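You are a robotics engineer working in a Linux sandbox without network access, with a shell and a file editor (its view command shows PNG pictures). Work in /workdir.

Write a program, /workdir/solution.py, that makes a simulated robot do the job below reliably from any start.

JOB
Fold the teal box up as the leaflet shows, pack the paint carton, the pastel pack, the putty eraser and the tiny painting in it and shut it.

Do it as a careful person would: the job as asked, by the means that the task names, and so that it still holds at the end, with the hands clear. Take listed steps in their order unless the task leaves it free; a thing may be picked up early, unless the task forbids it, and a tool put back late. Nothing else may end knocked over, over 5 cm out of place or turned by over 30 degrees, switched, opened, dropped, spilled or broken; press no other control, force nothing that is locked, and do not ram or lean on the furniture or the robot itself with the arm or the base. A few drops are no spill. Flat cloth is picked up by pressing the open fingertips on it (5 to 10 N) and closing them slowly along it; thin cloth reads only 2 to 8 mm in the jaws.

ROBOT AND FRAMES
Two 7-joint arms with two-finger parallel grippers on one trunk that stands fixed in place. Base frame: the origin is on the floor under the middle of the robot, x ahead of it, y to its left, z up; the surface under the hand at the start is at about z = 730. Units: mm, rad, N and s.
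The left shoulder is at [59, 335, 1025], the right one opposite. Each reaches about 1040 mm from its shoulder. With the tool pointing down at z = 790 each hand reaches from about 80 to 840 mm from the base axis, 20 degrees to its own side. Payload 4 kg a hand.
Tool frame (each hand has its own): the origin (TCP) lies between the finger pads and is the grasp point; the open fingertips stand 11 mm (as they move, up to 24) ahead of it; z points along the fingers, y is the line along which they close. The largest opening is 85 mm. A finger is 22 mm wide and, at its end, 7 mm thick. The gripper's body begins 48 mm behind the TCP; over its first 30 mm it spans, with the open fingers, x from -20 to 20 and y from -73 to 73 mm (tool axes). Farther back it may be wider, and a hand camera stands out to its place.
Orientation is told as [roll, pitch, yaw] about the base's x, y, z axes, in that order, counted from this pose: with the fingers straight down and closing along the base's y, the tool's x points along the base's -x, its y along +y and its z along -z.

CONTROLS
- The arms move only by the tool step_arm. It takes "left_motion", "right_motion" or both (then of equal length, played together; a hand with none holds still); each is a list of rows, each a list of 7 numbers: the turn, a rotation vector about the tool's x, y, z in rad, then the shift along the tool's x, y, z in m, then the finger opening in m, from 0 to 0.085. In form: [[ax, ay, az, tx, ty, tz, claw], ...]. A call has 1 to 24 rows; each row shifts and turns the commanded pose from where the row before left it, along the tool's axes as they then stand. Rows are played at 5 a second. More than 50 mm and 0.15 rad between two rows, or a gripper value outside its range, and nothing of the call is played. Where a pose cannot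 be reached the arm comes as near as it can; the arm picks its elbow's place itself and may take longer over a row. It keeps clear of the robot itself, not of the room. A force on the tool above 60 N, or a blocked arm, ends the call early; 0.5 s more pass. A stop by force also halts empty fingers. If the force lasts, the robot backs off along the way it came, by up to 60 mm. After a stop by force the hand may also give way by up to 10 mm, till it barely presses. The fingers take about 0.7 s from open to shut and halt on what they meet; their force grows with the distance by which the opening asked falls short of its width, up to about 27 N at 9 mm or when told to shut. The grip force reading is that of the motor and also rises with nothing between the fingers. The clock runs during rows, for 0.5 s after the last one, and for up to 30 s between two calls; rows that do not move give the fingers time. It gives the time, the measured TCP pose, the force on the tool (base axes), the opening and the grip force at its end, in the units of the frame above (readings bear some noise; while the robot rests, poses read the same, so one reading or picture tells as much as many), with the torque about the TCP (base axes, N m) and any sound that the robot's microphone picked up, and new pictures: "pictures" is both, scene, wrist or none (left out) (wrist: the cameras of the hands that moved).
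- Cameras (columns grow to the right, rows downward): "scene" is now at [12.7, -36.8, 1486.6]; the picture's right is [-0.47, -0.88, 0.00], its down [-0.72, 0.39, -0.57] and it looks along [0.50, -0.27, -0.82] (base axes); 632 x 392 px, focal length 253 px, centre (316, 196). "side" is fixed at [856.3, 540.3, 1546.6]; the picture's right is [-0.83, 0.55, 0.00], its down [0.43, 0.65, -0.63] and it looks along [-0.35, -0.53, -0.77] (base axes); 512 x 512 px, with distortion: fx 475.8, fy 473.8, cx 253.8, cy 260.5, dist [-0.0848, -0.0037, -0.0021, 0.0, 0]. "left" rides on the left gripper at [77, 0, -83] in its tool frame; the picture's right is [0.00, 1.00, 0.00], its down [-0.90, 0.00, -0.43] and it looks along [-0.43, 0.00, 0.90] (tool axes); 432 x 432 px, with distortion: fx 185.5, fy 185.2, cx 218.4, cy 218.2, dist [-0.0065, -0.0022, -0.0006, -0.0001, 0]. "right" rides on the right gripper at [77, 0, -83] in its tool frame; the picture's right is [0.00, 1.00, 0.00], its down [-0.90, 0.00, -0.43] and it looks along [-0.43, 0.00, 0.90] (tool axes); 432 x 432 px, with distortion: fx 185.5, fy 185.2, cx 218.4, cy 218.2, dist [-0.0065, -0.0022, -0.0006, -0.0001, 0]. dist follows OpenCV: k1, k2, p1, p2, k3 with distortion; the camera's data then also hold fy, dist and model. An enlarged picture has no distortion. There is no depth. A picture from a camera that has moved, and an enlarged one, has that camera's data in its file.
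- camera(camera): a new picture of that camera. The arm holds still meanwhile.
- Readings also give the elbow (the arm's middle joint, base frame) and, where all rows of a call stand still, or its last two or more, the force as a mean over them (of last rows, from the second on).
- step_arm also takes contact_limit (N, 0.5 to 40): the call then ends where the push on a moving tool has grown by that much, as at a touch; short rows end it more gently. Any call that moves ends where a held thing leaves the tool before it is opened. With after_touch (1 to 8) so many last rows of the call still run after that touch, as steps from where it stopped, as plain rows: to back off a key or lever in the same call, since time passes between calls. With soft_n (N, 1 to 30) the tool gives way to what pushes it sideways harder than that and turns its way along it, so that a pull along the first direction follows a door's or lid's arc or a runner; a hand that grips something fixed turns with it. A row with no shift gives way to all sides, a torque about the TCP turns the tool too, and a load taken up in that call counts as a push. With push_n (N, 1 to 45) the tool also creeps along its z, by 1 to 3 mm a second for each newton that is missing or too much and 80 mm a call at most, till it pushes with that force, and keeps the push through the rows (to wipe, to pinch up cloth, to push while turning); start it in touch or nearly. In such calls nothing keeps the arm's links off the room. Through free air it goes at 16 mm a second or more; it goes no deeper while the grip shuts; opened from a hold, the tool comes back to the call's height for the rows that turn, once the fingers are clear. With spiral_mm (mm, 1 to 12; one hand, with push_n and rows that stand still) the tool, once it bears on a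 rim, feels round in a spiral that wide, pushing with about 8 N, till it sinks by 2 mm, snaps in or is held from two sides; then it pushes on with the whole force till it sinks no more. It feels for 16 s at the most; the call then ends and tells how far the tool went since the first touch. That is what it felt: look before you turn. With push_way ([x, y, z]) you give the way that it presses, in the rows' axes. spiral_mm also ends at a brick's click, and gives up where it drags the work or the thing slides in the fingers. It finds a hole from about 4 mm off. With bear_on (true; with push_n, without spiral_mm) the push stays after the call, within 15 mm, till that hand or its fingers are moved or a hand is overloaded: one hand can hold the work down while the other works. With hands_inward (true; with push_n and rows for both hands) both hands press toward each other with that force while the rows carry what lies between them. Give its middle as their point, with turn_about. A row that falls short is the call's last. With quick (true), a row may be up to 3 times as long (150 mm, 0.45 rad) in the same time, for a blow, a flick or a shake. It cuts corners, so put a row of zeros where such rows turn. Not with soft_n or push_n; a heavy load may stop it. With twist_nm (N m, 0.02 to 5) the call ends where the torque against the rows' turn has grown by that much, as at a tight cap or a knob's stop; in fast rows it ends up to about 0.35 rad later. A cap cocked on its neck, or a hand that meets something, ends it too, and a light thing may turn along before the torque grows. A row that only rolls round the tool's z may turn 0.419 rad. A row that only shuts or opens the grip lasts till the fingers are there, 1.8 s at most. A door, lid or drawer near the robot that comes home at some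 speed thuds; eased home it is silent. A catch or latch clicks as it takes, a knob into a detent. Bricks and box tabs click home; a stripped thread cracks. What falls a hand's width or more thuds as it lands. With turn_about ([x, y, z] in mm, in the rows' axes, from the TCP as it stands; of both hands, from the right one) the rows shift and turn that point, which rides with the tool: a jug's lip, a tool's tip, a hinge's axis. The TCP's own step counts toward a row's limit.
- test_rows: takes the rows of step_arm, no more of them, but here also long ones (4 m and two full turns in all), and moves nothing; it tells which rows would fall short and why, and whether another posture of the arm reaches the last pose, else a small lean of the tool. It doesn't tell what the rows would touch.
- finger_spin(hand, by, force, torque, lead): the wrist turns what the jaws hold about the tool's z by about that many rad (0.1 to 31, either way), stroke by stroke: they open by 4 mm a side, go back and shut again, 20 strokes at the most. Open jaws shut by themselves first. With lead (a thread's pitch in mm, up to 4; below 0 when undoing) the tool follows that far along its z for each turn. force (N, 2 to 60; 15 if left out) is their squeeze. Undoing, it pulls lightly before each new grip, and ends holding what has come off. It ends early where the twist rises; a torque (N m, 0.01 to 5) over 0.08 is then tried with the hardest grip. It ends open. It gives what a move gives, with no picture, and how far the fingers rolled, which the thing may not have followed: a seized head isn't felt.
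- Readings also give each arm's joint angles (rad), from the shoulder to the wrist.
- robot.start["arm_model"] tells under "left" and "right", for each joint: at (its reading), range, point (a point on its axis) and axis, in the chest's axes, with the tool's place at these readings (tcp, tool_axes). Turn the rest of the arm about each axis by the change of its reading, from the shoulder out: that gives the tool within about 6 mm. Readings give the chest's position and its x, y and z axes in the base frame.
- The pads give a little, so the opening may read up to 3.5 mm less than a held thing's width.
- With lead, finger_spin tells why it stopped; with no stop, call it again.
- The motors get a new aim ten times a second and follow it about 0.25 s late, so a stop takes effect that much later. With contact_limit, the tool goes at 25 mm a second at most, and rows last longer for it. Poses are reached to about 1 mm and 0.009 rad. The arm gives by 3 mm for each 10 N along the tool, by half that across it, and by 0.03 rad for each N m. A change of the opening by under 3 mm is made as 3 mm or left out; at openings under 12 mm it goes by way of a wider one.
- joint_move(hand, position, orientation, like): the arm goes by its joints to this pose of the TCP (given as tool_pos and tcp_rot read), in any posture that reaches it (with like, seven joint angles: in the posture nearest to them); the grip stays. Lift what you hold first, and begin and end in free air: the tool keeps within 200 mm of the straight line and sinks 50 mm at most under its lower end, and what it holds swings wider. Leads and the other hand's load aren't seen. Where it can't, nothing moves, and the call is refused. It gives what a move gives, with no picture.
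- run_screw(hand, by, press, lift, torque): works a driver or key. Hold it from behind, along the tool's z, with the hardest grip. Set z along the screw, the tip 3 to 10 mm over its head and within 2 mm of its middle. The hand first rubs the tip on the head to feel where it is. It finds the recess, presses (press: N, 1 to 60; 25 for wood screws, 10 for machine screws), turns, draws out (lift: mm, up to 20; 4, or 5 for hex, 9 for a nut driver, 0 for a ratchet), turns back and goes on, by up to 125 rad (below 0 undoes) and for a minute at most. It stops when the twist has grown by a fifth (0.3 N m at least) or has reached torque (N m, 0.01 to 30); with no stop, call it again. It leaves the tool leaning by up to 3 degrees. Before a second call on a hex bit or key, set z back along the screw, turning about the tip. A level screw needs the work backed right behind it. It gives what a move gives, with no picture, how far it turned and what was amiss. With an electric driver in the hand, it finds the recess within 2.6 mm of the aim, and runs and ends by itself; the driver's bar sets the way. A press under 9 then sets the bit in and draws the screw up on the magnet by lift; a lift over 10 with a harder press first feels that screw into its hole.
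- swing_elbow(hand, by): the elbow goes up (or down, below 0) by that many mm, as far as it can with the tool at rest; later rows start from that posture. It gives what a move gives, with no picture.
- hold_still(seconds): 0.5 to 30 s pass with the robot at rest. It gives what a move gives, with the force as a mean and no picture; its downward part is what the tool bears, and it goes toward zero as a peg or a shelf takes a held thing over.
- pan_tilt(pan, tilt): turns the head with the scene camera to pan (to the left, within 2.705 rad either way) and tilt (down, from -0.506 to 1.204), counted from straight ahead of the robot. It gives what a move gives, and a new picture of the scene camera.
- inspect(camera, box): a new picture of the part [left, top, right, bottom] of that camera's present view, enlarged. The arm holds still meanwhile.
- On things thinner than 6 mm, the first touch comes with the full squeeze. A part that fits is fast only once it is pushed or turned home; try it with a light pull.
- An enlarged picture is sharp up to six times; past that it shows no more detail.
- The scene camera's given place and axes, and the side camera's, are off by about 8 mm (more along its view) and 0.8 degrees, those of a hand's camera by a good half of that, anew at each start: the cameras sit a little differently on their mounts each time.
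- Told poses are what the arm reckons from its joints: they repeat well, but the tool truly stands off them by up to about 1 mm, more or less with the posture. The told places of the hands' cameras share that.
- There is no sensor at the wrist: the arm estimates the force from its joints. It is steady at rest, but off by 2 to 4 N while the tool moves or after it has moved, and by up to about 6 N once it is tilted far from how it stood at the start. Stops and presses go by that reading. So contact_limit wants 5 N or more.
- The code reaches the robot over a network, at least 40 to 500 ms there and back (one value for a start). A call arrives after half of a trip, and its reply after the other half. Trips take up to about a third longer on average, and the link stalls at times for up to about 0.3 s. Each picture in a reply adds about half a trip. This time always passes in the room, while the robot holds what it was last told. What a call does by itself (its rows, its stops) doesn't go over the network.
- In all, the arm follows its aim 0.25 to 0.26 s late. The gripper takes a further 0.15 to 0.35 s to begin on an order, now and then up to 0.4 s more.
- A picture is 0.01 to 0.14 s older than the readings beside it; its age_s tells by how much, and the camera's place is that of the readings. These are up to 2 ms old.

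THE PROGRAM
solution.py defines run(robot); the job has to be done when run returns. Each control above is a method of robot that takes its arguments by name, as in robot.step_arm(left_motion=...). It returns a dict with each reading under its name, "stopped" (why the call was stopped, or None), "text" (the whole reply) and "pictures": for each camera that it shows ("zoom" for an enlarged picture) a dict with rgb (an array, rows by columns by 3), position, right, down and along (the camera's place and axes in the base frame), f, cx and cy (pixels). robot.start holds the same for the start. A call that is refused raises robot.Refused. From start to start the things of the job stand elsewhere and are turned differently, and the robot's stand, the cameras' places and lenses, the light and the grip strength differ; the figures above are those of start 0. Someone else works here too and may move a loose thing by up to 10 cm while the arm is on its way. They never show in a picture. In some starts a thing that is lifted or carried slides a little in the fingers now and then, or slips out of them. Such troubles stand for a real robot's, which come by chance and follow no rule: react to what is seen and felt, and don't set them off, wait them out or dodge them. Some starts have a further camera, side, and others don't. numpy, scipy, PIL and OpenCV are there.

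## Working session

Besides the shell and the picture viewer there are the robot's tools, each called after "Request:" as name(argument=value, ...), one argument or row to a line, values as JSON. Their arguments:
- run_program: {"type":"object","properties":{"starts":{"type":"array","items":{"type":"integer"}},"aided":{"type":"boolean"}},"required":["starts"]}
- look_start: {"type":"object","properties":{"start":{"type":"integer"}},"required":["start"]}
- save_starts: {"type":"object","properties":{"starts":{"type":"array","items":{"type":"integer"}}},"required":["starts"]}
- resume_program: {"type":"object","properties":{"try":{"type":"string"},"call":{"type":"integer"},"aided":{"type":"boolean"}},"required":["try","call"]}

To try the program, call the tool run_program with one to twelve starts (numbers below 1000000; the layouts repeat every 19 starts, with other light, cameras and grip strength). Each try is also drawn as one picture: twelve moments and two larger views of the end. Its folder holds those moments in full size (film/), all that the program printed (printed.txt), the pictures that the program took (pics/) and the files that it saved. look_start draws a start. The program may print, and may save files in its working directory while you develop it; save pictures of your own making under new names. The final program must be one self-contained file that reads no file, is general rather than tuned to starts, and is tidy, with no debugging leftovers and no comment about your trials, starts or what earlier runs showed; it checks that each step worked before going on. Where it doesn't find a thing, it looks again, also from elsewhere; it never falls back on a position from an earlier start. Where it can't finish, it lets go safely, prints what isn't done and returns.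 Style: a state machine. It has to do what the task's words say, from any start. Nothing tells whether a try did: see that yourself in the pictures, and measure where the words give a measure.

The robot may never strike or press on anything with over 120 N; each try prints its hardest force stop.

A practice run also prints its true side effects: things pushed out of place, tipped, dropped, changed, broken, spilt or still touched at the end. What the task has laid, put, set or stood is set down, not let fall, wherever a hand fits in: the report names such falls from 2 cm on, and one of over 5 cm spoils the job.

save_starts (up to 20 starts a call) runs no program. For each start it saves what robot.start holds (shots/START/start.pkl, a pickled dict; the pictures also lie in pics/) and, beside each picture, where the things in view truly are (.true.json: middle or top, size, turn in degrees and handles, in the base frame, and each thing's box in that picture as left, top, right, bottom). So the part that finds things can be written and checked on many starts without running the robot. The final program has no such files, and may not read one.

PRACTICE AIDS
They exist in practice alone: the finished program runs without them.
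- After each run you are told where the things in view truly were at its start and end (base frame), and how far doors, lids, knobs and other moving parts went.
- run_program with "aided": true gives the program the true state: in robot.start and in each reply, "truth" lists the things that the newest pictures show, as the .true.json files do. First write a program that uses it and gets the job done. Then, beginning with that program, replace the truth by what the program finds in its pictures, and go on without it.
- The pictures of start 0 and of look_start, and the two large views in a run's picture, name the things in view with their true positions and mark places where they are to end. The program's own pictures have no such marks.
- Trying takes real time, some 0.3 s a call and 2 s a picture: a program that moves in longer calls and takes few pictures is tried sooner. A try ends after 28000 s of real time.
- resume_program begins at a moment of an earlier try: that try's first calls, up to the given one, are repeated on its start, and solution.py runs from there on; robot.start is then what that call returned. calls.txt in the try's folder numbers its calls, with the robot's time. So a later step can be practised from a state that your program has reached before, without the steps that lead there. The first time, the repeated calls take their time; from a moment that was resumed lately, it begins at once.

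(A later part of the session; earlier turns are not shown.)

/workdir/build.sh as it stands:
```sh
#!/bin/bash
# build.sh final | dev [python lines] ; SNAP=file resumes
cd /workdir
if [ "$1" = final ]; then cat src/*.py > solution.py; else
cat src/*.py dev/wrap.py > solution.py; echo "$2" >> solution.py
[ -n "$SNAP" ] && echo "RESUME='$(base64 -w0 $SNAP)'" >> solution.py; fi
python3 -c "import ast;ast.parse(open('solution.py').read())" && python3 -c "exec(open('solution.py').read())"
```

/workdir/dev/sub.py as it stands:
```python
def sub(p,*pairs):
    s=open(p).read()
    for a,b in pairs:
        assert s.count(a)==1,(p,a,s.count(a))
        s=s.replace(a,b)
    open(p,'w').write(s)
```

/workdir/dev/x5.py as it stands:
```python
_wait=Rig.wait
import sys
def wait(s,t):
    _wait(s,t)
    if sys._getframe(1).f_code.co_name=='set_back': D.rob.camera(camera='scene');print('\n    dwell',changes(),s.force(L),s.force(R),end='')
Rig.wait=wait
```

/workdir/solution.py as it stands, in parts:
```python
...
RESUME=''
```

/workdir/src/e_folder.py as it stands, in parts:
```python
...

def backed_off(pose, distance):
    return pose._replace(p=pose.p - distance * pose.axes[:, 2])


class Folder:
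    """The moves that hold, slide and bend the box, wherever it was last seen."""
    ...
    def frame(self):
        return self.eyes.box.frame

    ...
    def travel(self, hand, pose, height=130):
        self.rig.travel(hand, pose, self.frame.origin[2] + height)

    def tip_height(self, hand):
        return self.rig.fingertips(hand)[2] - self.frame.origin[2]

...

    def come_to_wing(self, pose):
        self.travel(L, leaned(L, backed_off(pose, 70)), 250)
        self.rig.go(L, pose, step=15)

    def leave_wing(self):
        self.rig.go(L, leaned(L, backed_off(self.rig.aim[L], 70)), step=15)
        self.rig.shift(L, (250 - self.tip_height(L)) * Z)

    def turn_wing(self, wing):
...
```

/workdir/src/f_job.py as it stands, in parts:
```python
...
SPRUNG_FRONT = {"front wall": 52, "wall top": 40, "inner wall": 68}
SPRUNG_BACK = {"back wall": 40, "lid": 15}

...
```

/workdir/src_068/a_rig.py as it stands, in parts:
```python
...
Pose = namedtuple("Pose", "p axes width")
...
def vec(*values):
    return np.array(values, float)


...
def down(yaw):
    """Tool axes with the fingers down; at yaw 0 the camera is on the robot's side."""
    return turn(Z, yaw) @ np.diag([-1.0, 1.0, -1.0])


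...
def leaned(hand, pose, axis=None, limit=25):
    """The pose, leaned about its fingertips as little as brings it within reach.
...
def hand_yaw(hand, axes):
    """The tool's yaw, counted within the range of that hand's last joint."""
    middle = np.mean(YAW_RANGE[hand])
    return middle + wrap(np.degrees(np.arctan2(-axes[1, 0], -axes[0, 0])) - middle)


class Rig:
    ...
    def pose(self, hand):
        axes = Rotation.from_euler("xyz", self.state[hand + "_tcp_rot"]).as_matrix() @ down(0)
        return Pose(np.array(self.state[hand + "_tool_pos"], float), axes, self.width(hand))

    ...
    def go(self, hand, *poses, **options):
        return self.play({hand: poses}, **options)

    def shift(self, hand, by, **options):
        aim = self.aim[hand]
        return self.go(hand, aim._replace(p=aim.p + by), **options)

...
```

Request:
resume_program(
  try="069_start137",
  call=273,
  aided=true,
)

```text
start 137: the program ran to its end; ended at 810 s after 71 calls; force stops 0; side effects: none; picture: runs/077_start137/film.png
truly, at the start (base frame, mm): teal box middle [599.0, 22.0, 731.0], turned 12.0 degrees; paint carton middle [458.0, -424.0, 740.0], turned -99.0 degrees; teal box inside top [599.0, 24.0, 733.0], turned 12.0 degrees; pastel pack middle [465.0, -272.0, 739.0], turned 24.0 degrees; putty eraser middle [353.0, -44.0, 738.0], turned -130.0 degrees; tiny painting middle [599.0, -314.0, 738.0], turned 41.0 degrees; teal box back wall middle [577.0, 125.0, 731.0], turned to -0.0 degrees (shut 90.0, open 0.0); teal box left back ear middle [454.0, 98.0, 731.0], turned to 0.0 degrees (shut 90.0, open 0.0); teal box left side middle [476.0, -4.0, 731.0], turned to 0.0 degrees (shut 90.0, open 0.0); teal box lid middle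 [556.0, 224.0, 731.0], turned to 0.0 degrees (shut 90.0, open 0.0); teal box left lid wing middle [442.0, 202.0, 731.0], turned to 0.0 degrees (shut 90.0, open 0.0); teal box front wall middle [621.0, -82.0, 731.0], turned to -0.0 degrees (shut 90.0, open 0.0); teal box right back ear middle [700.0, 151.0, 731.0], turned to 0.0 degrees (shut 90.0, open 0.0); teal box right side middle [722.0, 48.0, 731.0], turned to 0.0 degrees (shut 90.0, open 0.0); teal box left front ear middle [499.0, -110.0, 731.0], turned to -0.0 degrees (shut 90.0, open 0.0); teal box wall top middle [627.0, -108.0, 731.0], turned to -0.0 degrees (shut 90.0, open 0.0)
truly, at the end (base frame, mm): teal box middle [491.0, 127.0, 732.0], turned -1.0 degrees; paint carton middle [458.0, -424.0, 740.0], turned -99.0 degrees; teal box inside top [491.0, 129.0, 733.0], turned -1.0 degrees; pastel pack middle [465.0, -272.0, 739.0], turned 24.0 degrees; putty eraser middle [353.0, -44.0, 738.0], turned -130.0 degrees; tiny painting middle [599.0, -314.0, 738.0], turned 41.0 degrees; teal box right back ear middle [567.0, 205.0, 756.0], turned to 88.2 degrees (shut 90.0, open 0.0); teal box left back ear middle [417.0, 208.0, 756.0], turned to 86.0 degrees (shut 90.0, open 0.0); teal box right side middle [593.0, 126.0, 756.0], turned to 89.1 degrees (shut 90.0, open 0.0); teal box wall top middle [490.0, 49.0, 780.0], turned to 87.9 degrees (shut 90.0, open 0.0); teal box back wall middle [493.0, 233.0, 732.0], turned to -0.0 degrees (shut 90.0, open 0.0); teal box lid middle [494.0, 333.0, 731.0], turned to 0.0 degrees (shut 90.0, open 0.0); teal box left side middle [389.0, 128.0, 756.0], turned to 89.1 degrees (shut 90.0, open 0.0); teal box inner wall middle [490.0, 52.0, 756.0], turned to 91.3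 degrees (shut 90.0, open 0.0); teal box right front ear middle [563.0, 48.0, 756.0], turned to 89.6 degrees (shut 90.0, open 0.0); teal box right lid wing middle [610.0, 335.0, 732.0], turned to 0.2 degrees (shut 90.0, open 0.0)
truly, parts that move: teal box back wall turns from 90 (shut) to 0 (open) degrees: -0 at the start, -1.1 to 0.7 on the way, -0 at the end; teal box left back ear turns from 90 (shut) to 0 (open) degrees: 0 at the start, -38.1 to 146.3 on the way, 86 at the end; teal box left side turns from 90 (shut) to 0 (open) degrees: 0 at the start, 0 to 149 on the way, 89.1 at the end; teal box lid turns from 90 (shut) to 0 (open) degrees: 0 at the start, -0.4 to 0.1 on the way, 0 at the end; teal box left lid wing turns from 90 (shut) to 0 (open) degrees: 0 at the start, 0 to 0.2 on the way, 0.2 at the end; teal box front wall turns from 90 (shut) to 0 (open) degrees: -0 at the start, -0.1 to 90.6 on the way, 89.4 at the end; teal box right back ear turns from 90 (shut) to 0 (open) degrees: 0 at the start, -13.4 to 147.7 on the way, 88.2 at the end; teal box right side turns from 90 (shut) to 0 (open) degrees: 0 at the start, 0 to 141 on the way, 89.1 at the end
END survey #71 t810 LID=0 FL=44 BW=-0 RWg=0 LWg=0 LBE=86 RBE=88 RS=89 LS=89 IW=91 WT=88 FW=89 LFE=90 RFE=90 | survey6 | stops 0  GIVEUP the step 'survey' keeps failing
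```

```bash
cd /workdir && ls runs/076_start138/snap_0273_back_wall.bin && SNAP=runs/076_start138/snap_0273_back_wall.bin ./build.sh dev "$(cat dev/x5.py)" && grep -c "^RESUME='.\{100\}" solution.py; sed -n '1p;214,216p;273p' runs/076_start138/calls.txt; grep "== back_wall" runs/076_start138/log.txt
```

```text
runs/076_start138/snap_0273_back_wall.bin
1
1 1.5 s step_arm
214 574.9 s camera
215 579.2 s step_arm
216 581.7 s step_arm
273 738.4 s camera
== back_wall #273 t738
== back_wall #307 t838
```

Request:
resume_program(
  try="076_start138",
  call=273,
  aided=true,
)

```text
start 138: the program ran to its end; ended at 1334 s after 215 calls; force stops 0; side effects: none; picture: runs/078_start138/film.png
truly, at the start (base frame, mm): teal box middle [590.0, -10.0, 731.0], turned -4.0 degrees; paint carton middle [646.0, -318.0, 740.0], turned 36.0 degrees; teal box inside top [590.0, -9.0, 733.0], turned -4.0 degrees; pastel pack middle [550.0, -450.0, 739.0], turned 19.0 degrees; putty eraser middle [789.0, -275.0, 738.0], turned 154.0 degrees; tiny painting middle [781.0, -464.0, 738.0], turned -92.0 degrees; teal box left side middle [465.0, -2.0, 731.0], turned to 0.0 degrees (shut 90.0, open 0.0); teal box left back ear middle [471.0, 103.0, 731.0], turned to 0.0 degrees (shut 90.0, open 0.0); teal box left front ear middle [458.0, -109.0, 731.0], turned to -0.0 degrees (shut 90.0, open 0.0); teal box back wall middle [597.0, 95.0, 731.0], turned to -0.0 degrees (shut 90.0, open 0.0); teal box front wall middle [583.0, -116.0, 731.0], turned to -0.0 degrees (shut 90.0, open 0.0); teal box wall top middle [581.0, -143.0, 731.0], turned to -0.0 degrees (shut 90.0, open 0.0); teal box left lid wing middle [488.0, 206.0, 731.0], turned to 0.0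 degrees (shut 90.0, open 0.0); teal box inner wall middle [580.0, -170.0, 731.0], turned to 0.0 degrees (shut 90.0, open 0.0); teal box lid middle [603.0, 196.0, 731.0], turned to 0.0 degrees (shut 90.0, open 0.0); teal box right side middle [715.0, -18.0, 731.0], turned to 0.0 degrees (shut 90.0, open 0.0)
truly, at the end (base frame, mm): teal box middle [553.0, 67.0, 731.0], turned -1.0 degrees; paint carton middle [497.0, 70.0, 743.0], turned -92.0 degrees; teal box inside top [553.0, 69.0, 733.0], turned -1.0 degrees; pastel pack middle [553.0, 47.0, 742.0], turned -91.0 degrees; putty eraser middle [555.0, 111.0, 741.0], turned 179.0 degrees; tiny painting middle [611.0, 66.0, 741.0], turned -92.0 degrees; teal box wall top middle [551.0, -11.0, 780.0], turned to 86.3 degrees (shut 90.0, open 0.0); teal box front wall middle [551.0, -15.0, 756.0], turned to 89.4 degrees (shut 90.0, open 0.0); teal box inner wall middle [551.0, -8.0, 756.0], turned to 93.2 degrees (shut 90.0, open 0.0); teal box lid flap middle [551.0, -3.0, 757.0], turned to 85.8 degrees (shut 90.0, open 0.0); teal box right front ear middle [624.0, -13.0, 756.0], turned to 89.6 degrees (shut 90.0, open 0.0); teal box left front ear middle [479.0, -10.0, 756.0], turned to 89.6 degrees (shut 90.0, open 0.0); teal box lid middle [553.0, 74.0, 778.0], turned to 93.5 degrees (shut 90.0, open 0.0); teal box right side middle [655.0, 65.0, 756.0], turned to 89.4 degrees (shut 90.0, open 0.0); teal box right lid wing middle [651.0, 69.0, 760.0], turned to 88.1 degrees (shut 90.0, open 0.0); teal box left lid wing middle [455.0, 74.0, 760.0], turned to 87.7 degrees (shut 90.0, open 0.0)
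truly, parts that move: teal box left side turns from 90 (shut) to 0 (open) degrees: 0 at the start, 0 to 146.8 on the way, 89.4 at the end; teal box left back ear turns from 90 (shut) to 0 (open) degrees: 0 at the start, -28.2 to 145.5 on the way, 89.4 at the end; teal box left front ear turns from 90 (shut) to 0 (open) degrees: -0 at the start, -28.2 to 146.2 on the way, 89.6 at the end; teal box back wall turns from 90 (shut) to 0 (open) degrees: -0 at the start, -1 to 90.5 on the way, 87.4 at the end; teal box front wall turns from 90 (shut) to 0 (open) degrees: -0 at the start, -0.2 to 90.6 on the way, 89.4 at the end; teal box wall top turns from 90 (shut) to 0 (open) degrees: -0 at the start, -0 to 89.7 on the way, 86.3 at the end; teal box left lid wing turns from 90 (shut) to 0 (open) degrees: 0 at the start, -0.2 to 146.7 on the way, 87.7 at the end; teal box inner wall turns from 90 (shut) to 0 (open) degrees: 0 at the start, 0 to 124.9 on the way, 93.2 at the end
END done #488 t1334 LS=89 LBE=89 LFE=90 BW=87 FW=89 WT=86 LWg=88 IW=93 LID=94 RS=89 FL=86 RWg=88 RBE=89 RFE=90 | survey1 place2 sides7 front_ears3 front_wall3 roll1 tabs1 back_ears3 flap2 back_wall2 wing_room1 wings5 recover1 pack5 pick4 put4 shut1 | stops 0
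```

```bash
cd /workdir && sed -n '1,/== pick/p' runs/078_start138/log.txt | grep -v '^$' | cut -c1-200
```

```text
== back_wall #273 t738
  #280 sh 0.77 mv [-1.  -2.5] err [0.8 0.4] -0.1 | LS=89 LBE=87 LFE=90 FW=89 WT=89 IW=90 RS=89 FL=42 RBE=87 RFE=90 |
  #284 sh 0.79 mv [0.6 0.6] err [1.2 0.8] 0.1 |  |
        pinch #287 l [  1.4 282.1  16.3] F[ 0.2  1.5 10.8] w3 el467 | r [  0.4 -25.5   7.8] F[-0.7 -1.4 29.5] w86 el-108 | 
   raise_back #292 l [ -0.3 255.  167.9] F[ 1.7  2.1 -0.4] w60 el448 | r [  0.2 -25.1   7.8] F[-0.6 -1.3 29.3] w86 el-108 | FL=48 [-1.4 -0.6]
    push_back #298 l [ 0.8 83.3 58.8] F[1.  5.6 4.8] w0 el515 | r [  1.2 -26.5   7.7] F[-0.1 -2.2 30.3] w86 el-109 | LBE=89 BW=84 LID=26 RBE=89 [-0.4 -2.4]
    dwell BW=90 LID=24 [0.2 3.8 3.1] [-0.5 -1.9 30.6]
     set_back #303 l [ -0.1 340.8 148.9] F[0.3 0.2 3.1] w0 el512 | r [  1.1 -26.3   7.7] F[-0.1 -1.8 30.2] w86 el-108 | LBE=87 BW=45 RBE=87 [-0.4 -2. ]
  #310 sh 0.89 mv [-1.1 -2.4] err [1.3 0.3] -0.5 | LID=16 | BW 42/45? LID 16/16
== back_wall #310 t842
== wing_room #310 t842
== wings #310 t842
  #313 sh 0.77 mv [-0.9 -1.7] err [ 0.1 -1.3] 0.6 |  | BW 42/45?
  #317 sh 0.71 mv [ 0.2 -1.2] err [ 0.5 -2.4] 0.0 |  |
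  come_to_wing #320 l [124.4 175.5 126.8] F[-0.2  1.5  2.7] w45 el398 | r [  0.7 -24.3   7.4] F[-1.7 -0.6 39.7] w86 el-112 | 
  #329 sh 0.61 mv [0.7 1.5] err [ 1.  -0.9] 0.1 |  | BW 41/44 RWg 52/0?
== wings #329 t902
  come_to_wing #332 l [142.4 173.3 122.9] F[0.1 1.9 2.4] w41 el442 | r [  0.1 -25.9   7.4] F[-0.4 -0.2 39.4] w86 el-112 | 
   NOTE 339 left hand out of reach, approached as far as the arm can: row 2 (row 2: joint 6 at its end (1 is at the shoulder); short by 20.0 mm and 0.0 rad)
== recover #339 t942
   NOTE 341 left hand out of reach, approached as far as the arm can: row 1 (row 1: joint 6 at its end (1 is at the shoulder); short by 4.0 mm and 0.0 rad)
   NOTE 342 left hand out of reach, approached as far as the arm can: row 3 (row 3: joint 6 at its end (1 is at the shoulder); short by 3.0 mm and 0.0 rad)
   NOTE 348 left hand out of reach, approached as far as the arm can: row 1 (row 1: joint 6 at its end (1 is at the shoulder); short by 23.0 mm and 0.0 rad)
  #355 sh 0.76 mv [-3.4 -5.4] err [ 0.6 -1.2] 0.1 | BW=42 FL=44 RWg=88 | BW 41/42 RWg 87/88
== wings #355 t973
  #358 sh 0.75 mv [-0.2  0.5] err [ 0.3 -0.3] -0.1 |  |
  #362 sh 0.67 mv [0.4 0.6] err [0.9 0.1] 0.0 |  |
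  come_to_wing #364 l [-125.2  179.7  125.1] F[0.9 2.5 2.2] w45 el620 | r [  2.1 -24.5   7.4] F[-1.4 -1.2 39. ] w86 el-122 | 
  #373 sh 0.60 mv [ 0.2 -0.5] err [ 1.1 -0.8] 0.3 |  | BW 41/42 LWg 60/0?
== wings #373 t1024
  come_to_wing #375 l [-142.8  173.8  121.2] F[1.7 2.3 1.7] w40 el649 | r [  2.  -23.8   7.6] F[-0.2  0.7 38.5] w86 el-122 | 
  #384 sh 0.50 mv [ 0.7 -0.3] err [ 0.9 -1. ] -0.1 | BW=44 | BW 42/44 LWg 89/0?
== wings #384 t1062
== pack #389 t1074
  #391 sh 0.88 mv [0.4 1.1] err [1.4 0.1] -0.5 | LWg=88 LID=14 | BW 40/44? LID 14/14
== pick #391 t1078 <pastel q0.82 e[ 2.  -1.8] 0> <putty  q0.89 e[ 0.9 -0.7] 0> <paint  q0.88 e[-1.2 -1.6] 0>
```

```bash
cd /workdir && python3 - <<'EOF'
exec(open('dev/sub.py').read())
sub('src/e_folder.py',
("""def backed_off(pose, distance):
    return pose._replace(p=pose.p - distance * pose.axes[:, 2])


""",""),
("""    def come_to_wing(self, pose):
        self.travel(L, leaned(L, backed_off(pose, 70)), 250)
        self.rig.go(L, pose, step=15)

    def leave_wing(self):
        self.rig.go(L, leaned(L, backed_off(self.rig.aim[L], 70)), step=15)
        self.rig.shift(L, (250 - self.tip_height(L)) * Z)
""",'''    def way_out(self, pose):
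        """From a wing, back along the fingers and then up, straightening the wrist."""
        near = pose._replace(p=pose.p - 70 * pose.axes[:, 2])
        high = Pose(vec(*near.p[:2], self.frame.origin[2] + 275), down(hand_yaw(L, pose.axes)),
                    pose.width)
        return leaned(L, near), leaned(L, high)

    def come_to_wing(self, pose):
        near, high = self.way_out(pose)
        self.travel(L, high, 250)
        self.rig.go(L, near, pose, step=15)

    def leave_wing(self):
        self.rig.go(L, *self.way_out(self.rig.aim[L]), step=15)
'''))
sub('src/f_job.py',('SPRUNG_BACK = {"back wall": 40, "lid": 15}','SPRUNG_BACK = {"back wall": 42, "lid": 15}'))
EOF
for b in 46 42 36; do echo BW=$b; BW=$b python3 dev/dry.py "[(450,60,0),(363,24,0),(406,-19,0),(413,138,-11),(496,131,0),(560,90,0),(570,80,0),(470,100,10)]" 330; done
```

```text
BW=46
(450, 60, 0) el-240 L travel<look<wings j17 3; L travel<look<wings j137 27; L travel<come_to_wing<clamp_wing<wings j137 30; L travel<come_to_wing<clamp_wing<wings j17 37; L come_to_wing<clamp_wing<wings j17 150; L come_to_wing<clamp_wing<wings j137 145; L clamp_wing<wings j137 143; L leave_wing<clamp_wing<wings j137 132
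(363, 24, 0) el-273 L travel<look<wings j17 46; L travel<come_to_wing<clamp_wing<wings j17 58
(406, -19, 0) el-278 L travel<look<wings j17 17; L travel<look<wings j137 37; L travel<come_to_wing<clamp_wing<wings j17 51; L come_to_wing<clamp_wing<wings j17 116
(413, 138, -11) el-236 L travel<look<wings j37 46; L travel<come_to_wing<clamp_wing<wings j137 82; L come_to_wing<clamp_wing<wings j137 174; L clamp_wing<wings j137 166; L leave_wing<clamp_wing<wings j137 158
(496, 131, 0) el-227 
(560, 90, 0) el-224 
(570, 80, 0) el-228 L come_to_wing<turn_wing<wings j46 6; L turn_wing<wings j46 7
(470, 100, 10) el-232 L travel<look<wings j17 43; L travel<come_to_wing<clamp_wing<wings j17 43; L come_to_wing<clamp_wing<wings j17 83; R put j4 5; R set_down<put j4 4; R leave<set_down<put j4 7
BW=42
(450, 60, 0) el-240 L travel<look<wings j17 4; L travel<look<wings j137 27; L travel<come_to_wing<clamp_wing<wings j137 30; L travel<come_to_wing<clamp_wing<wings j17 44; L come_to_wing<clamp_wing<wings j17 172; L come_to_wing<clamp_wing<wings j137 164; L clamp_wing<wings j137 163; L leave_wing<clamp_wing<wings j137 152
(363, 24, 0) el-273 L travel<look<wings j17 46; L travel<come_to_wing<clamp_wing<wings j17 64
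(406, -19, 0) el-278 L travel<look<wings j17 18; L travel<look<wings j137 37; L travel<come_to_wing<clamp_wing<wings j17 57; L come_to_wing<clamp_wing<wings j17 132
(413, 138, -11) el-236 
(496, 131, 0) el-227 
(560, 90, 0) el-224 
(570, 80, 0) el-228 L come_to_wing<turn_wing<wings j4 2; L come_to_wing<turn_wing<wings j46 7; L turn_wing<wings j46 7
(470, 100, 10) el-232 L travel<look<wings j17 43; L travel<come_to_wing<clamp_wing<wings j17 47; L come_to_wing<clamp_wing<wings j17 71; R put j4 5; R set_down<put j4 4; R leave<set_down<put j4 7
BW=36
(450, 60, 0) el-240 
(363, 24, 0) el-273 
(406, -19, 0) el-278 
(413, 138, -11) el-236 
(496, 131, 0) el-227 
(560, 90, 0) el-224 L come_to_wing<turn_wing<wings j4 3; L turn_wing<wings j4 4
(570, 80, 0) el-228 L come_to_wing<turn_wing<wings j4 9; L turn_wing<wings j4 10
(470, 100, 10) el-232 R put j4 5; R set_down<put j4 4; R leave<set_down<put j4 7
```

```bash
cd /workdir; ls; wc -l src/*; cat build.sh; cat src/e_folder.py
```

```text
build.sh
dev
fallback_065.py
info.py
info2.py
mont.py
pics
rect.py
runs
shots
solution.py
src
src_050
src_057
src_062
src_064
src_068
start0
  276 src/a_rig.py
  152 src/b_model.py
  273 src/c_vision.py
  178 src/d_room.py
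  402 src/e_folder.py
  101 src/e_packer.py
  521 src/f_job.py
 1903 total
#!/bin/bash
# build.sh final | dev [python lines] ; SNAP=file resumes
cd /workdir
if [ "$1" = final ]; then cat src/*.py > solution.py; else
cat src/*.py dev/wrap.py > solution.py; echo "$2" >> solution.py
[ -n "$SNAP" ] && echo "RESUME='$(base64 -w0 $SNAP)'" >> solution.py; fi
python3 -c "import ast;ast.parse(open('solution.py').read())" && python3 -c "exec(open('solution.py').read())"


# ---------------------------------------------------------------- handling the card

CLAMP_STAGES = [(-35, 16, 24), (-15, 16, 24), (0, 13, 27), (10, 7, 28), (21, 2, 26)]


def ray(angle):
    """A direction across the box, as (v, z): 0 points to the lid and 90 up."""
    return vec(cos(angle), sin(angle))


def on_inner_wall(wall, top, inner, distance):
    """A point (v, z) on the outer face of the inner wall, for the angles of its three creases."""
    angles = 180 - np.cumsum([wall, top, inner])
    return (vec(-81.6, BOARD / 2) + 48.1 * ray(angles[0]) + 6.8 * ray(angles[1])
            + distance * ray(angles[2]) + BOARD / 2 * ray(angles[2] + 90))


def on_lid(wall, lid, distance):
    """A point (v, z) on the outer face of the lid, for the angles of its two creases."""
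    return (vec(81.5, BOARD / 2) + 48.2 * ray(wall) + distance * ray(wall + lid)
            + BOARD / 2 * ray(wall + lid - 90))


def along_lid(wing, tilt):
    """Tool axes that point down the lid toward its crease, tilted out to clear the flap."""
    side = PANELS[wing].out[0]
    return turn(Z, -side * tilt) @ turn(X, -90) @ down(90 + 90 * side)


def wing_pinch(box, wing, angle, width=0):
    """The pose that has the top of a wing between the pads, with the wing at an angle."""
    point = PANELS[wing].hinge + 27 * PANELS[wing].out + 35 * Y
    return box.bent({wing: angle}).tip(wing, point, along_lid(wing, 17), width)


def wing_clamp(box, wing, depth, behind, before):
    """The pose with the pads behind and before the lid, at a depth past the crease of a wing."""
    axes = along_lid(wing, np.interp(depth, [-30, 15], [3, 20]))
    point = PANELS[wing].hinge + 30 * Y + (before - behind) / 2 * Z - depth * PANELS[wing].out
    return box.tip("lid", point + 11 * axes[:, 0], axes, before + behind)


class Folder:
    """The moves that hold, slide and bend the box, wherever it was last seen."""

    def __init__(self, rig, eyes):
        self.rig = rig
        self.eyes = eyes
        self.lifts = Counter()

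    @property
    def frame(self):
        return self.eyes.box.frame

    def at(self, point, axes, width=0):
        return self.frame.tip(point, axes, width)

    def jaws(self, u, first, second, yaw):
        """The pose with the pads' ends at two points (v, z), the one with less v first."""
        dv, dz = second - first
        axes = turn(X, np.degrees(np.arctan2(dz, dv))) @ down(yaw)
        return self.at((u, *(first + second) / 2), axes, np.hypot(dv, dz))

    def within_reach(self, hand, point, axes, limit=25):
        """The tool axes, leaned along the box if the point cannot be reached otherwise."""
        pose = leaned(hand, self.at(point, axes), self.frame.axes[:, 0], limit)
        return self.frame.axes.T @ pose.axes

    def travel(self, hand, pose, height=130):
        self.rig.travel(hand, pose, self.frame.origin[2] + height)

    def tip_height(self, hand):
        return self.rig.fingertips(hand)[2] - self.frame.origin[2]

    def follow(self, hand, path, corrections=2, **options):
        """Go along a path and make up at its end for what the arm gives under load."""
        self.rig.go(hand, *path, settle=2, **options)
        for _ in range(corrections):
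            self.rig.shift(hand, np.clip(path[-1].p - self.rig.pose(hand).p, -5, 5), settle=2)

    def bear_down(self, hand, force):
        """Keep pressing straight down, giving way sideways so as not to drag the box.

        An outstretched arm may not manage the whole force; then it presses with less.
        """
        way = (self.rig.aim[hand].axes.T @ -Z).tolist()
        for push in range(force, force - 16, -5):
            with suppress(Jam):
                self.rig.go(hand, self.rig.aim[hand], settle=10, push_n=push, push_way=way,
                            soft_n=3, bear_on=True)
                return
        raise Jam("the hand cannot bear down")

    def hold(self, hand, point, axes, width, force):
        """Press a flat panel on the table."""
        axes = self.within_reach(hand, (*point, 0), axes, 20)
        self.travel(hand, self.at((*point, BOARD + 2 + lead(axes, -Z)), axes, width))
        self.bear_down(hand, force)

    def ease_off(self, hand):
        self.rig.sync(hand)
        self.rig.shift(hand, Z * (0.5 * max(0, self.rig.force(hand)[2]) + 2), step=5, settle=0)

    def release(self, hand):
        """Ease a pressing hand off and raise it."""
        self.ease_off(hand)
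        self.rig.shift(hand, 30 * Z)
        self.rig.sync(hand)

    def withdraw(self, hand):
        """Open fingers that pinch something, and draw the hand back along them."""
        rig = self.rig
        self.ease_off(hand)
        if rig.width(hand) > rig.aim[hand].width + 1.5:
            rig.grip(hand, 85 if rig.width(hand) < 20 else min(85, rig.width(hand) + 15), settle=6)
        back = -rig.aim[hand].axes[:, 2]
        rig.shift(hand, 20 * back, step=4, settle=0)
        rig.shift(hand, back * np.clip((190 - self.tip_height(hand)) / max(back[2], 0.1), 0, 260))

    def slide(self, contacts, frames):
        """Take the flat blank between the hands by two opposite edges and slide it along."""
        def poses(stages):
            return {hand: [contact_pose(hand, frame, contact, gap, height)
                           for frame, gap, height in stages] for hand, contact in contacts.items()}

        start, end = frames[0], frames[-1]
        for hand, path in poses([(start, 10, 110)]).items():
            self.travel(hand, path[0], 180)
        self.rig.play(poses([(start, 10, 10)]))
        self.rig.play(poses([(start, 10, -1), (start, -3, -1)]), step=5, settle=2)
        self.rig.play(poses([(frame, -3, -1) for frame in frames[1:]]), step=10, settle=2)
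        self.rig.play(poses([(end, 8, 0), (end, 8, 110)]))

    def lift(self, hand, name, axes, angle):
        """Raise a flat panel by the friction of a fingertip that pushes against its edge.

        Each further attempt meets the edge at another slant, in case the finger rode over it.
        """
        axes = turn(Z, (0, 3, -3)[self.lifts[name] % 3]) @ axes
        self.lifts[name] += 1
        rig, out, length = self.rig, PANELS[name].out, span(name)
        crease = PANELS[name].hinge * (1, 1, 0) + out * lead(axes, -out)

        def at(distance, height):
            return self.at(crease + out * distance + Z * height, axes)

        self.travel(hand, at(length + 5, lead(axes, -Z) + 5))
        rig.shift(hand, -9 * Z, settle=0, contact_limit=5)
        free, way = rig.force(hand), self.frame.axes @ out
        level = min(self.tip_height(hand), lead(axes, -Z)) - 1
        rig.go(hand, at(length + 5, level), at(length - 4, level), step=3)
        edge = rig.pose(hand).p
        for _ in range(8):
            push, weight = np.array([way, Z]) @ (rig.force(hand) - free)
            if push - 0.45 * max(weight, 0) > 17 or (edge - rig.pose(hand).p) @ way > 12:
                break
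            rig.shift(hand, -way * np.clip((19.5 - push) / 2, 1, 4) + Z * np.clip(weight / 3, 0, 3))
        start = rig.aim[hand]
        radius = length - (rig.pose(hand).p - start.p) @ way
        rig.go(hand, *(start._replace(p=start.p + radius * (way * (cos(a) - 1) + Z * sin(a))
                                      + Z * min(a / 2, 4))
                       for a in (2, 4, 6, 9, 12, 16, *np.linspace(20, angle, 12))))
        top = length * sin(angle) + 8
        rig.go(hand, at(length * cos(angle) + 8, top), at(length + 6, top), step=10)

    def sweep(self, name, axes, first, last):
        """Poses in which the shut fingers stand against the back of a panel as it turns."""
        panel, length = PANELS[name], span(name)
        fingers = FINGERS @ axes.T
        poses = []
        for angle in np.linspace(first, last, int(abs(last - first) / 8) + 2):
            overlap = np.interp(angle, [90, 140], [18, 13])
            edge = length * sin(angle) - BOARD / 2 * cos(angle)
            height = edge - overlap * (1 if angle < 90 else sin(angle))
            height = max(height, 1.5 + lead(axes, -Z))
            near = fingers[fingers[:, 2] + height <= max(edge, 2) + 0.5]
            distance = np.max(((height + near[:, 2]) * cos(angle) + BOARD / 2) / sin(angle)
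                              - near @ panel.out)
            poses.append(self.at(panel.hinge + panel.out * distance + Z * height, axes))
        return poses

    def bend(self, hand, name, axes, first, last, seconds):
        """Push a raised panel on to an angle and keep it there while the crease sets."""
        path = self.sweep(name, axes, first, last)
        outside = path[0].p + 6 * self.frame.axes @ PANELS[name].out
        self.travel(hand, path[0]._replace(p=outside), 100)
        self.follow(hand, path, step=8)
        self.rig.wait(seconds)
        self.rig.go(hand, *self.sweep(name, axes, last, min(75, last - 20)), step=10)
        self.rig.shift(hand, 50 * Z)

    def swing_ear(self, hand, name, axes, last):
        """Sweep an ear of a standing side inward and keep it there while the crease sets."""
        side, end = PANELS[PANELS[name].parent], PANELS[name]
        crease = side.hinge * (1, 0, 0) + end.hinge * (0, 1, 0) + 14 * Z
        fingers = FINGERS[FINGERS[:, 2] > -34] @ axes.T

        def at(angle, gap=0):
            along = end.out * cos(angle) - side.out * sin(angle)
            behind = end.out * sin(angle) + side.out * cos(angle)
            depth = fingers @ behind
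            contact = np.average(fingers @ along, weights=np.exp((depth.min() - depth) / 1.5))
            return self.at(crease + along * (36 - contact)
                           + behind * (BOARD / 2 + gap - depth.min()), axes)

        first = min(-25, self.eyes.box.angles[name] - 10)
        self.travel(hand, at(first, 10), 100)
        self.follow(hand, [at(angle) for angle in np.linspace(first, last, 18)])
        self.rig.wait(12)
        self.rig.go(hand, *(at(angle) for angle in np.linspace(last, 70, 8)))
        self.rig.shift(hand, 60 * Z)

    def pinch(self, hand, crease, outward, axes):
        """Take a half-raised panel by its faces just above its crease, and stand it upright."""
        def at(distance, height, width):
            return self.at((0, crease + outward * distance, height), axes, width)

        self.travel(hand, at(9, 70, 70), 100)
        self.rig.go(hand, at(9, 12, 70))
        self.rig.go(hand, at(2.5, 12, 40), at(0, 12, 15), at(0, 12, 0), settle=4)
        return self.rig.width(hand) > 1.5

    def raise_front(self):
        """Draw the front wall up by the inner wall."""
        def at(angle):
            lean = np.interp(angle, [30, 65], [0, 24])
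            point = vec(-81.6, BOARD / 2) + 54.9 * ray(180 - angle) + 10.5 * ray(90 - lean)
            return self.at((0, *point), turn(X, -lean) @ down(180))

        if self.pinch(R, -136.5, -1, down(180)):
            self.rig.go(R, *(at(angle) for angle in range(5, 66, 5)), step=5)
            self.rig.wait(5)
        held = self.rig.width(R) > 1.5
        self.rig.grip(R, 50)
        self.rig.shift(R, 60 * Z)
        return held

    def roll_front(self):
        """Roll the inner wall over the ears between the jaws. True if they shut on both walls."""
        u, across = 45, ray(30)
        path = []
        for wall, inner, width, gap in ((25, 48, 0.01, 22), (35, 48, 0.01, 14), (45, 48, 0.01, 10),
                                        (60, 52, 15, 7), (72, 62, 36, 5), (82, 72, 42, 2),
                                        (90, 82, 42, 0)):
            pad = on_inner_wall(wall, inner / 10, inner, 29) - gap * across
            path.append(self.jaws(u, pad - width * across, pad, 180))
        self.travel(R, path[0], 130)
        self.rig.go(R, *path[1:], step=6)
        path = []
        for total in range(95, 156, 10):
            outer = vec(-83.1, np.interp(total, [90, 115, 160], [43, 36, 20]))
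            inner = min(total - 10, 100)
            path.append(self.jaws(u, outer, on_inner_wall(90, total - inner, inner, 32), 180))
        self.rig.go(R, *path, step=3, swing=2.3, settle=2)
        self.rig.go(R, self.at((u, -74, 14), down(180), 18), step=3, settle=2)
        self.rig.go(R, self.at((u, -78, 14), down(180)), settle=4)
        return self.rig.width(R) < 24

    def seat_front(self):
        """Press the wall top down while the other hand draws the tabs into their slots."""
        self.release(L)
        self.rig.go(L, self.at((-30, 50, 110), FROM_BACK))
        self.rig.go(L, *(self.at(point, FROM_CORNER)
                         for point in ((-35, -25, 110), (-45, -81.5, 85), (-45, -81.5, 64))))
        self.rig.shift(L, -14 * Z, settle=0, contact_limit=5)
        self.bear_down(L, 42)
        self.rig.shift(R, -7.5 * Z, step=1.5)
        self.rig.wait(12)
        self.rig.sync(R)
        self.rig.grip(R, 30, settle=10)
        self.rig.shift(R, 70 * Z)
        self.release(L)

    def press_front(self, u):
        """Press the top of the locked front wall level."""
        self.travel(R, self.at((u, -78, 62), down(90)), 110)
        self.rig.shift(R, -14 * Z, settle=0, contact_limit=5)
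        self.bear_down(R, 44)
        self.rig.wait(10)
        self.release(R)

    def raise_back(self):
        """Draw the lid and the back wall up by the flap."""
        def at(angle, pull):
            lean = np.interp(angle, [30, 62], [0, 25])
            point = vec(81.5, BOARD / 2) + (200.6 + pull) * ray(angle) + 10.5 * ray(90 + lean)
            return self.at((0, *point), turn(X, lean) @ down(0))

        if self.pinch(L, 282.1, 1, down(0)):
            self.rig.go(L, *(at(angle, min(3, angle / 5)) for angle in range(2, 63, 4)), step=12)
            self.rig.go(L, *(at(angle, 0) for angle in range(55, 29, -5)), step=12)
        self.rig.grip(L, 60)
        self.rig.shift(L, 50 * Z)

    def behind_lid(self, point):
        return self.at((0, *(point - 7 * ray(120))), turn(X, -60) @ down(180))

    def push_back(self):
        """Reach under the raised lid and push the back wall upright, close to its top."""
        crease = vec(81.5, BOARD / 2)
        self.travel(L, self.at((0, 340, 170), turn(X, -25) @ down(180)), 260)
        self.rig.go(L, self.behind_lid(crease + 250 * ray(20)))
        self.rig.go(L, *(self.behind_lid(crease + 180 * ray(angle))
                         for angle in (20, 30, 38, 46, 54, 62)), step=15)
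        self.rig.go(L, *(self.behind_lid(on_lid(wall, 15, distance))
                         for wall, distance in ((55, 100), (65, 65), (78, 35), (90, 15))), step=10)

    def set_back(self):
        """Keep the back wall up while its crease sets, and tip the lid so that it rests steeply."""
        self.rig.go(L, self.behind_lid(on_lid(90, 30, 35)), step=5)
        self.rig.wait(10)
        self.rig.go(L, *map(self.behind_lid, (on_lid(65, 15, 40), vec(200, 90), vec(290, 110))),
                    self.at((0, 340, 150), turn(X, -35) @ down(180)), step=15)

    def push_along(self, distance):
        """Slide the open box toward its lid, with two fingers against the front wall."""
        self.travel(R, self.at((0, -110, 30), FROM_FRONT, 85), 100)
        self.rig.go(R, self.at((0, distance - 93, 30), FROM_FRONT, 85), step=8)
        self.rig.go(R, self.at((0, distance - 115, 60), FROM_FRONT, 85))

    def way_out(self, pose):
        """From a wing, back along the fingers and then up, straightening the wrist."""
        near = pose._replace(p=pose.p - 70 * pose.axes[:, 2])
        high = Pose(vec(*near.p[:2], self.frame.origin[2] + 275), down(hand_yaw(L, pose.axes)),
                    pose.width)
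        return leaned(L, near), leaned(L, high)

    def come_to_wing(self, pose):
        near, high = self.way_out(pose)
        self.travel(L, high, 250)
        self.rig.go(L, near, pose, step=15)

    def leave_wing(self):
        self.rig.go(L, *self.way_out(self.rig.aim[L]), step=15)

    def turn_wing(self, wing):
        """Take a wing of the raised lid by its faces and turn it in."""
        box = self.eyes.box
        first = box.angles[wing]
        self.come_to_wing(wing_pinch(box, wing, first, 45))
        self.rig.go(L, wing_pinch(box, wing, first), settle=5)
        if self.rig.width(L) > 1.5:
            self.rig.go(L, *(wing_pinch(box, wing, x) for x in np.linspace(first, 98, 20)))
            self.rig.wait(10)
            self.rig.go(L, *(wing_pinch(box, wing, x) for x in np.linspace(98, 58, 8)))
        self.rig.grip(L, 40, settle=4)
        self.leave_wing()

    def clamp_wing(self, wing, angle):
        """Slide the jaws over a half-turned wing, and squeeze it to the lid till it has set."""
        box, depth = self.eyes.box, CLAMP_STAGES[-1][0]
        gap = ((depth - 1) * sin(angle) + BOARD / 2) / -cos(angle)
        first, *path = (wing_clamp(box, wing, *stage) for stage in CLAMP_STAGES)
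        shut = wing_clamp(box, wing, depth, 2, gap)
        self.come_to_wing(first)
        self.follow(L, [*path, shut._replace(width=path[-1].width)], 1, step=4)
        self.rig.grip(L, shut.width, settle=4)
        self.rig.wait(12)
        self.rig.go(L, wing_clamp(box, wing, depth, 2, 26), wing_clamp(box, wing, 0, 12, 50),
                    step=4, settle=3)
        self.leave_wing()

    def back_front(self):
        """Stand the fingers before the front wall, so that the box cannot slide off."""
        self.travel(R, self.at((0, -110, 38), FROM_FRONT), 100)
        self.rig.go(R, self.at((0, -93, 38), FROM_FRONT), step=8)

    def leave_front(self):
        self.rig.go(R, self.at((0, -103, 38), FROM_FRONT), step=1.5)
        self.rig.go(R, self.at((0, -135, 45), FROM_FRONT))

    def lid_jaws(self, angle, distance, height):
        """One pad behind the upright back wall and the other on the lid."""
        return self.jaws(0, on_lid(90, angle, distance), vec(84, height), 180)

    def roll_lid(self):
        """Tip the lid forward between the jaws until its flap hangs over the front wall."""
        stages = ((25, 42, 38), (40, 41, 36), (50, 40, 36), (60, 40, 38), (66, 60, 40), (70, 75, 40))
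        self.follow(L, [self.lid_jaws(*stage) for stage in stages], 1, step=4, swing=3)

    def tuck_flap(self):
        """Push the flap in behind the front wall and roll the lid down with it."""
        crease = vec(81.5, 49.6) + 152.4 * ray(160)
        path = []
        for angle in range(40, 101, 10):
            v, z = crease + 40 * ray(160 + angle) + BOARD / 2 * ray(70 + angle)
            path.append(self.at((0, v - 11, max(53, z - 8)), down(90)))
        self.follow(L, [self.lid_jaws(70, 75, 40)], 1)
        self.rig.go(R, self.at((0, -135, 78), down(90)))
        self.follow(R, [*path, self.at((0, -81.5, 53), down(90))], 1, step=4)
        for angle in (76, 82, 86, 90):
            self.rig.go(L, self.lid_jaws(angle, 74, 38), step=3, settle=2)
        self.rig.go(R, self.at((0, -92, 55), down(90)), step=2)

    def press_lid(self):
        self.travel(R, self.at((0, -55, 70), down(90)), 115)
        self.rig.go(R, self.at((0, -55, 49), down(90)), step=5, settle=2)
        self.rig.wait(8)
        self.rig.shift(L, self.frame.axes @ vec(0, 20, 60))
        self.rig.shift(R, 60 * Z)
```

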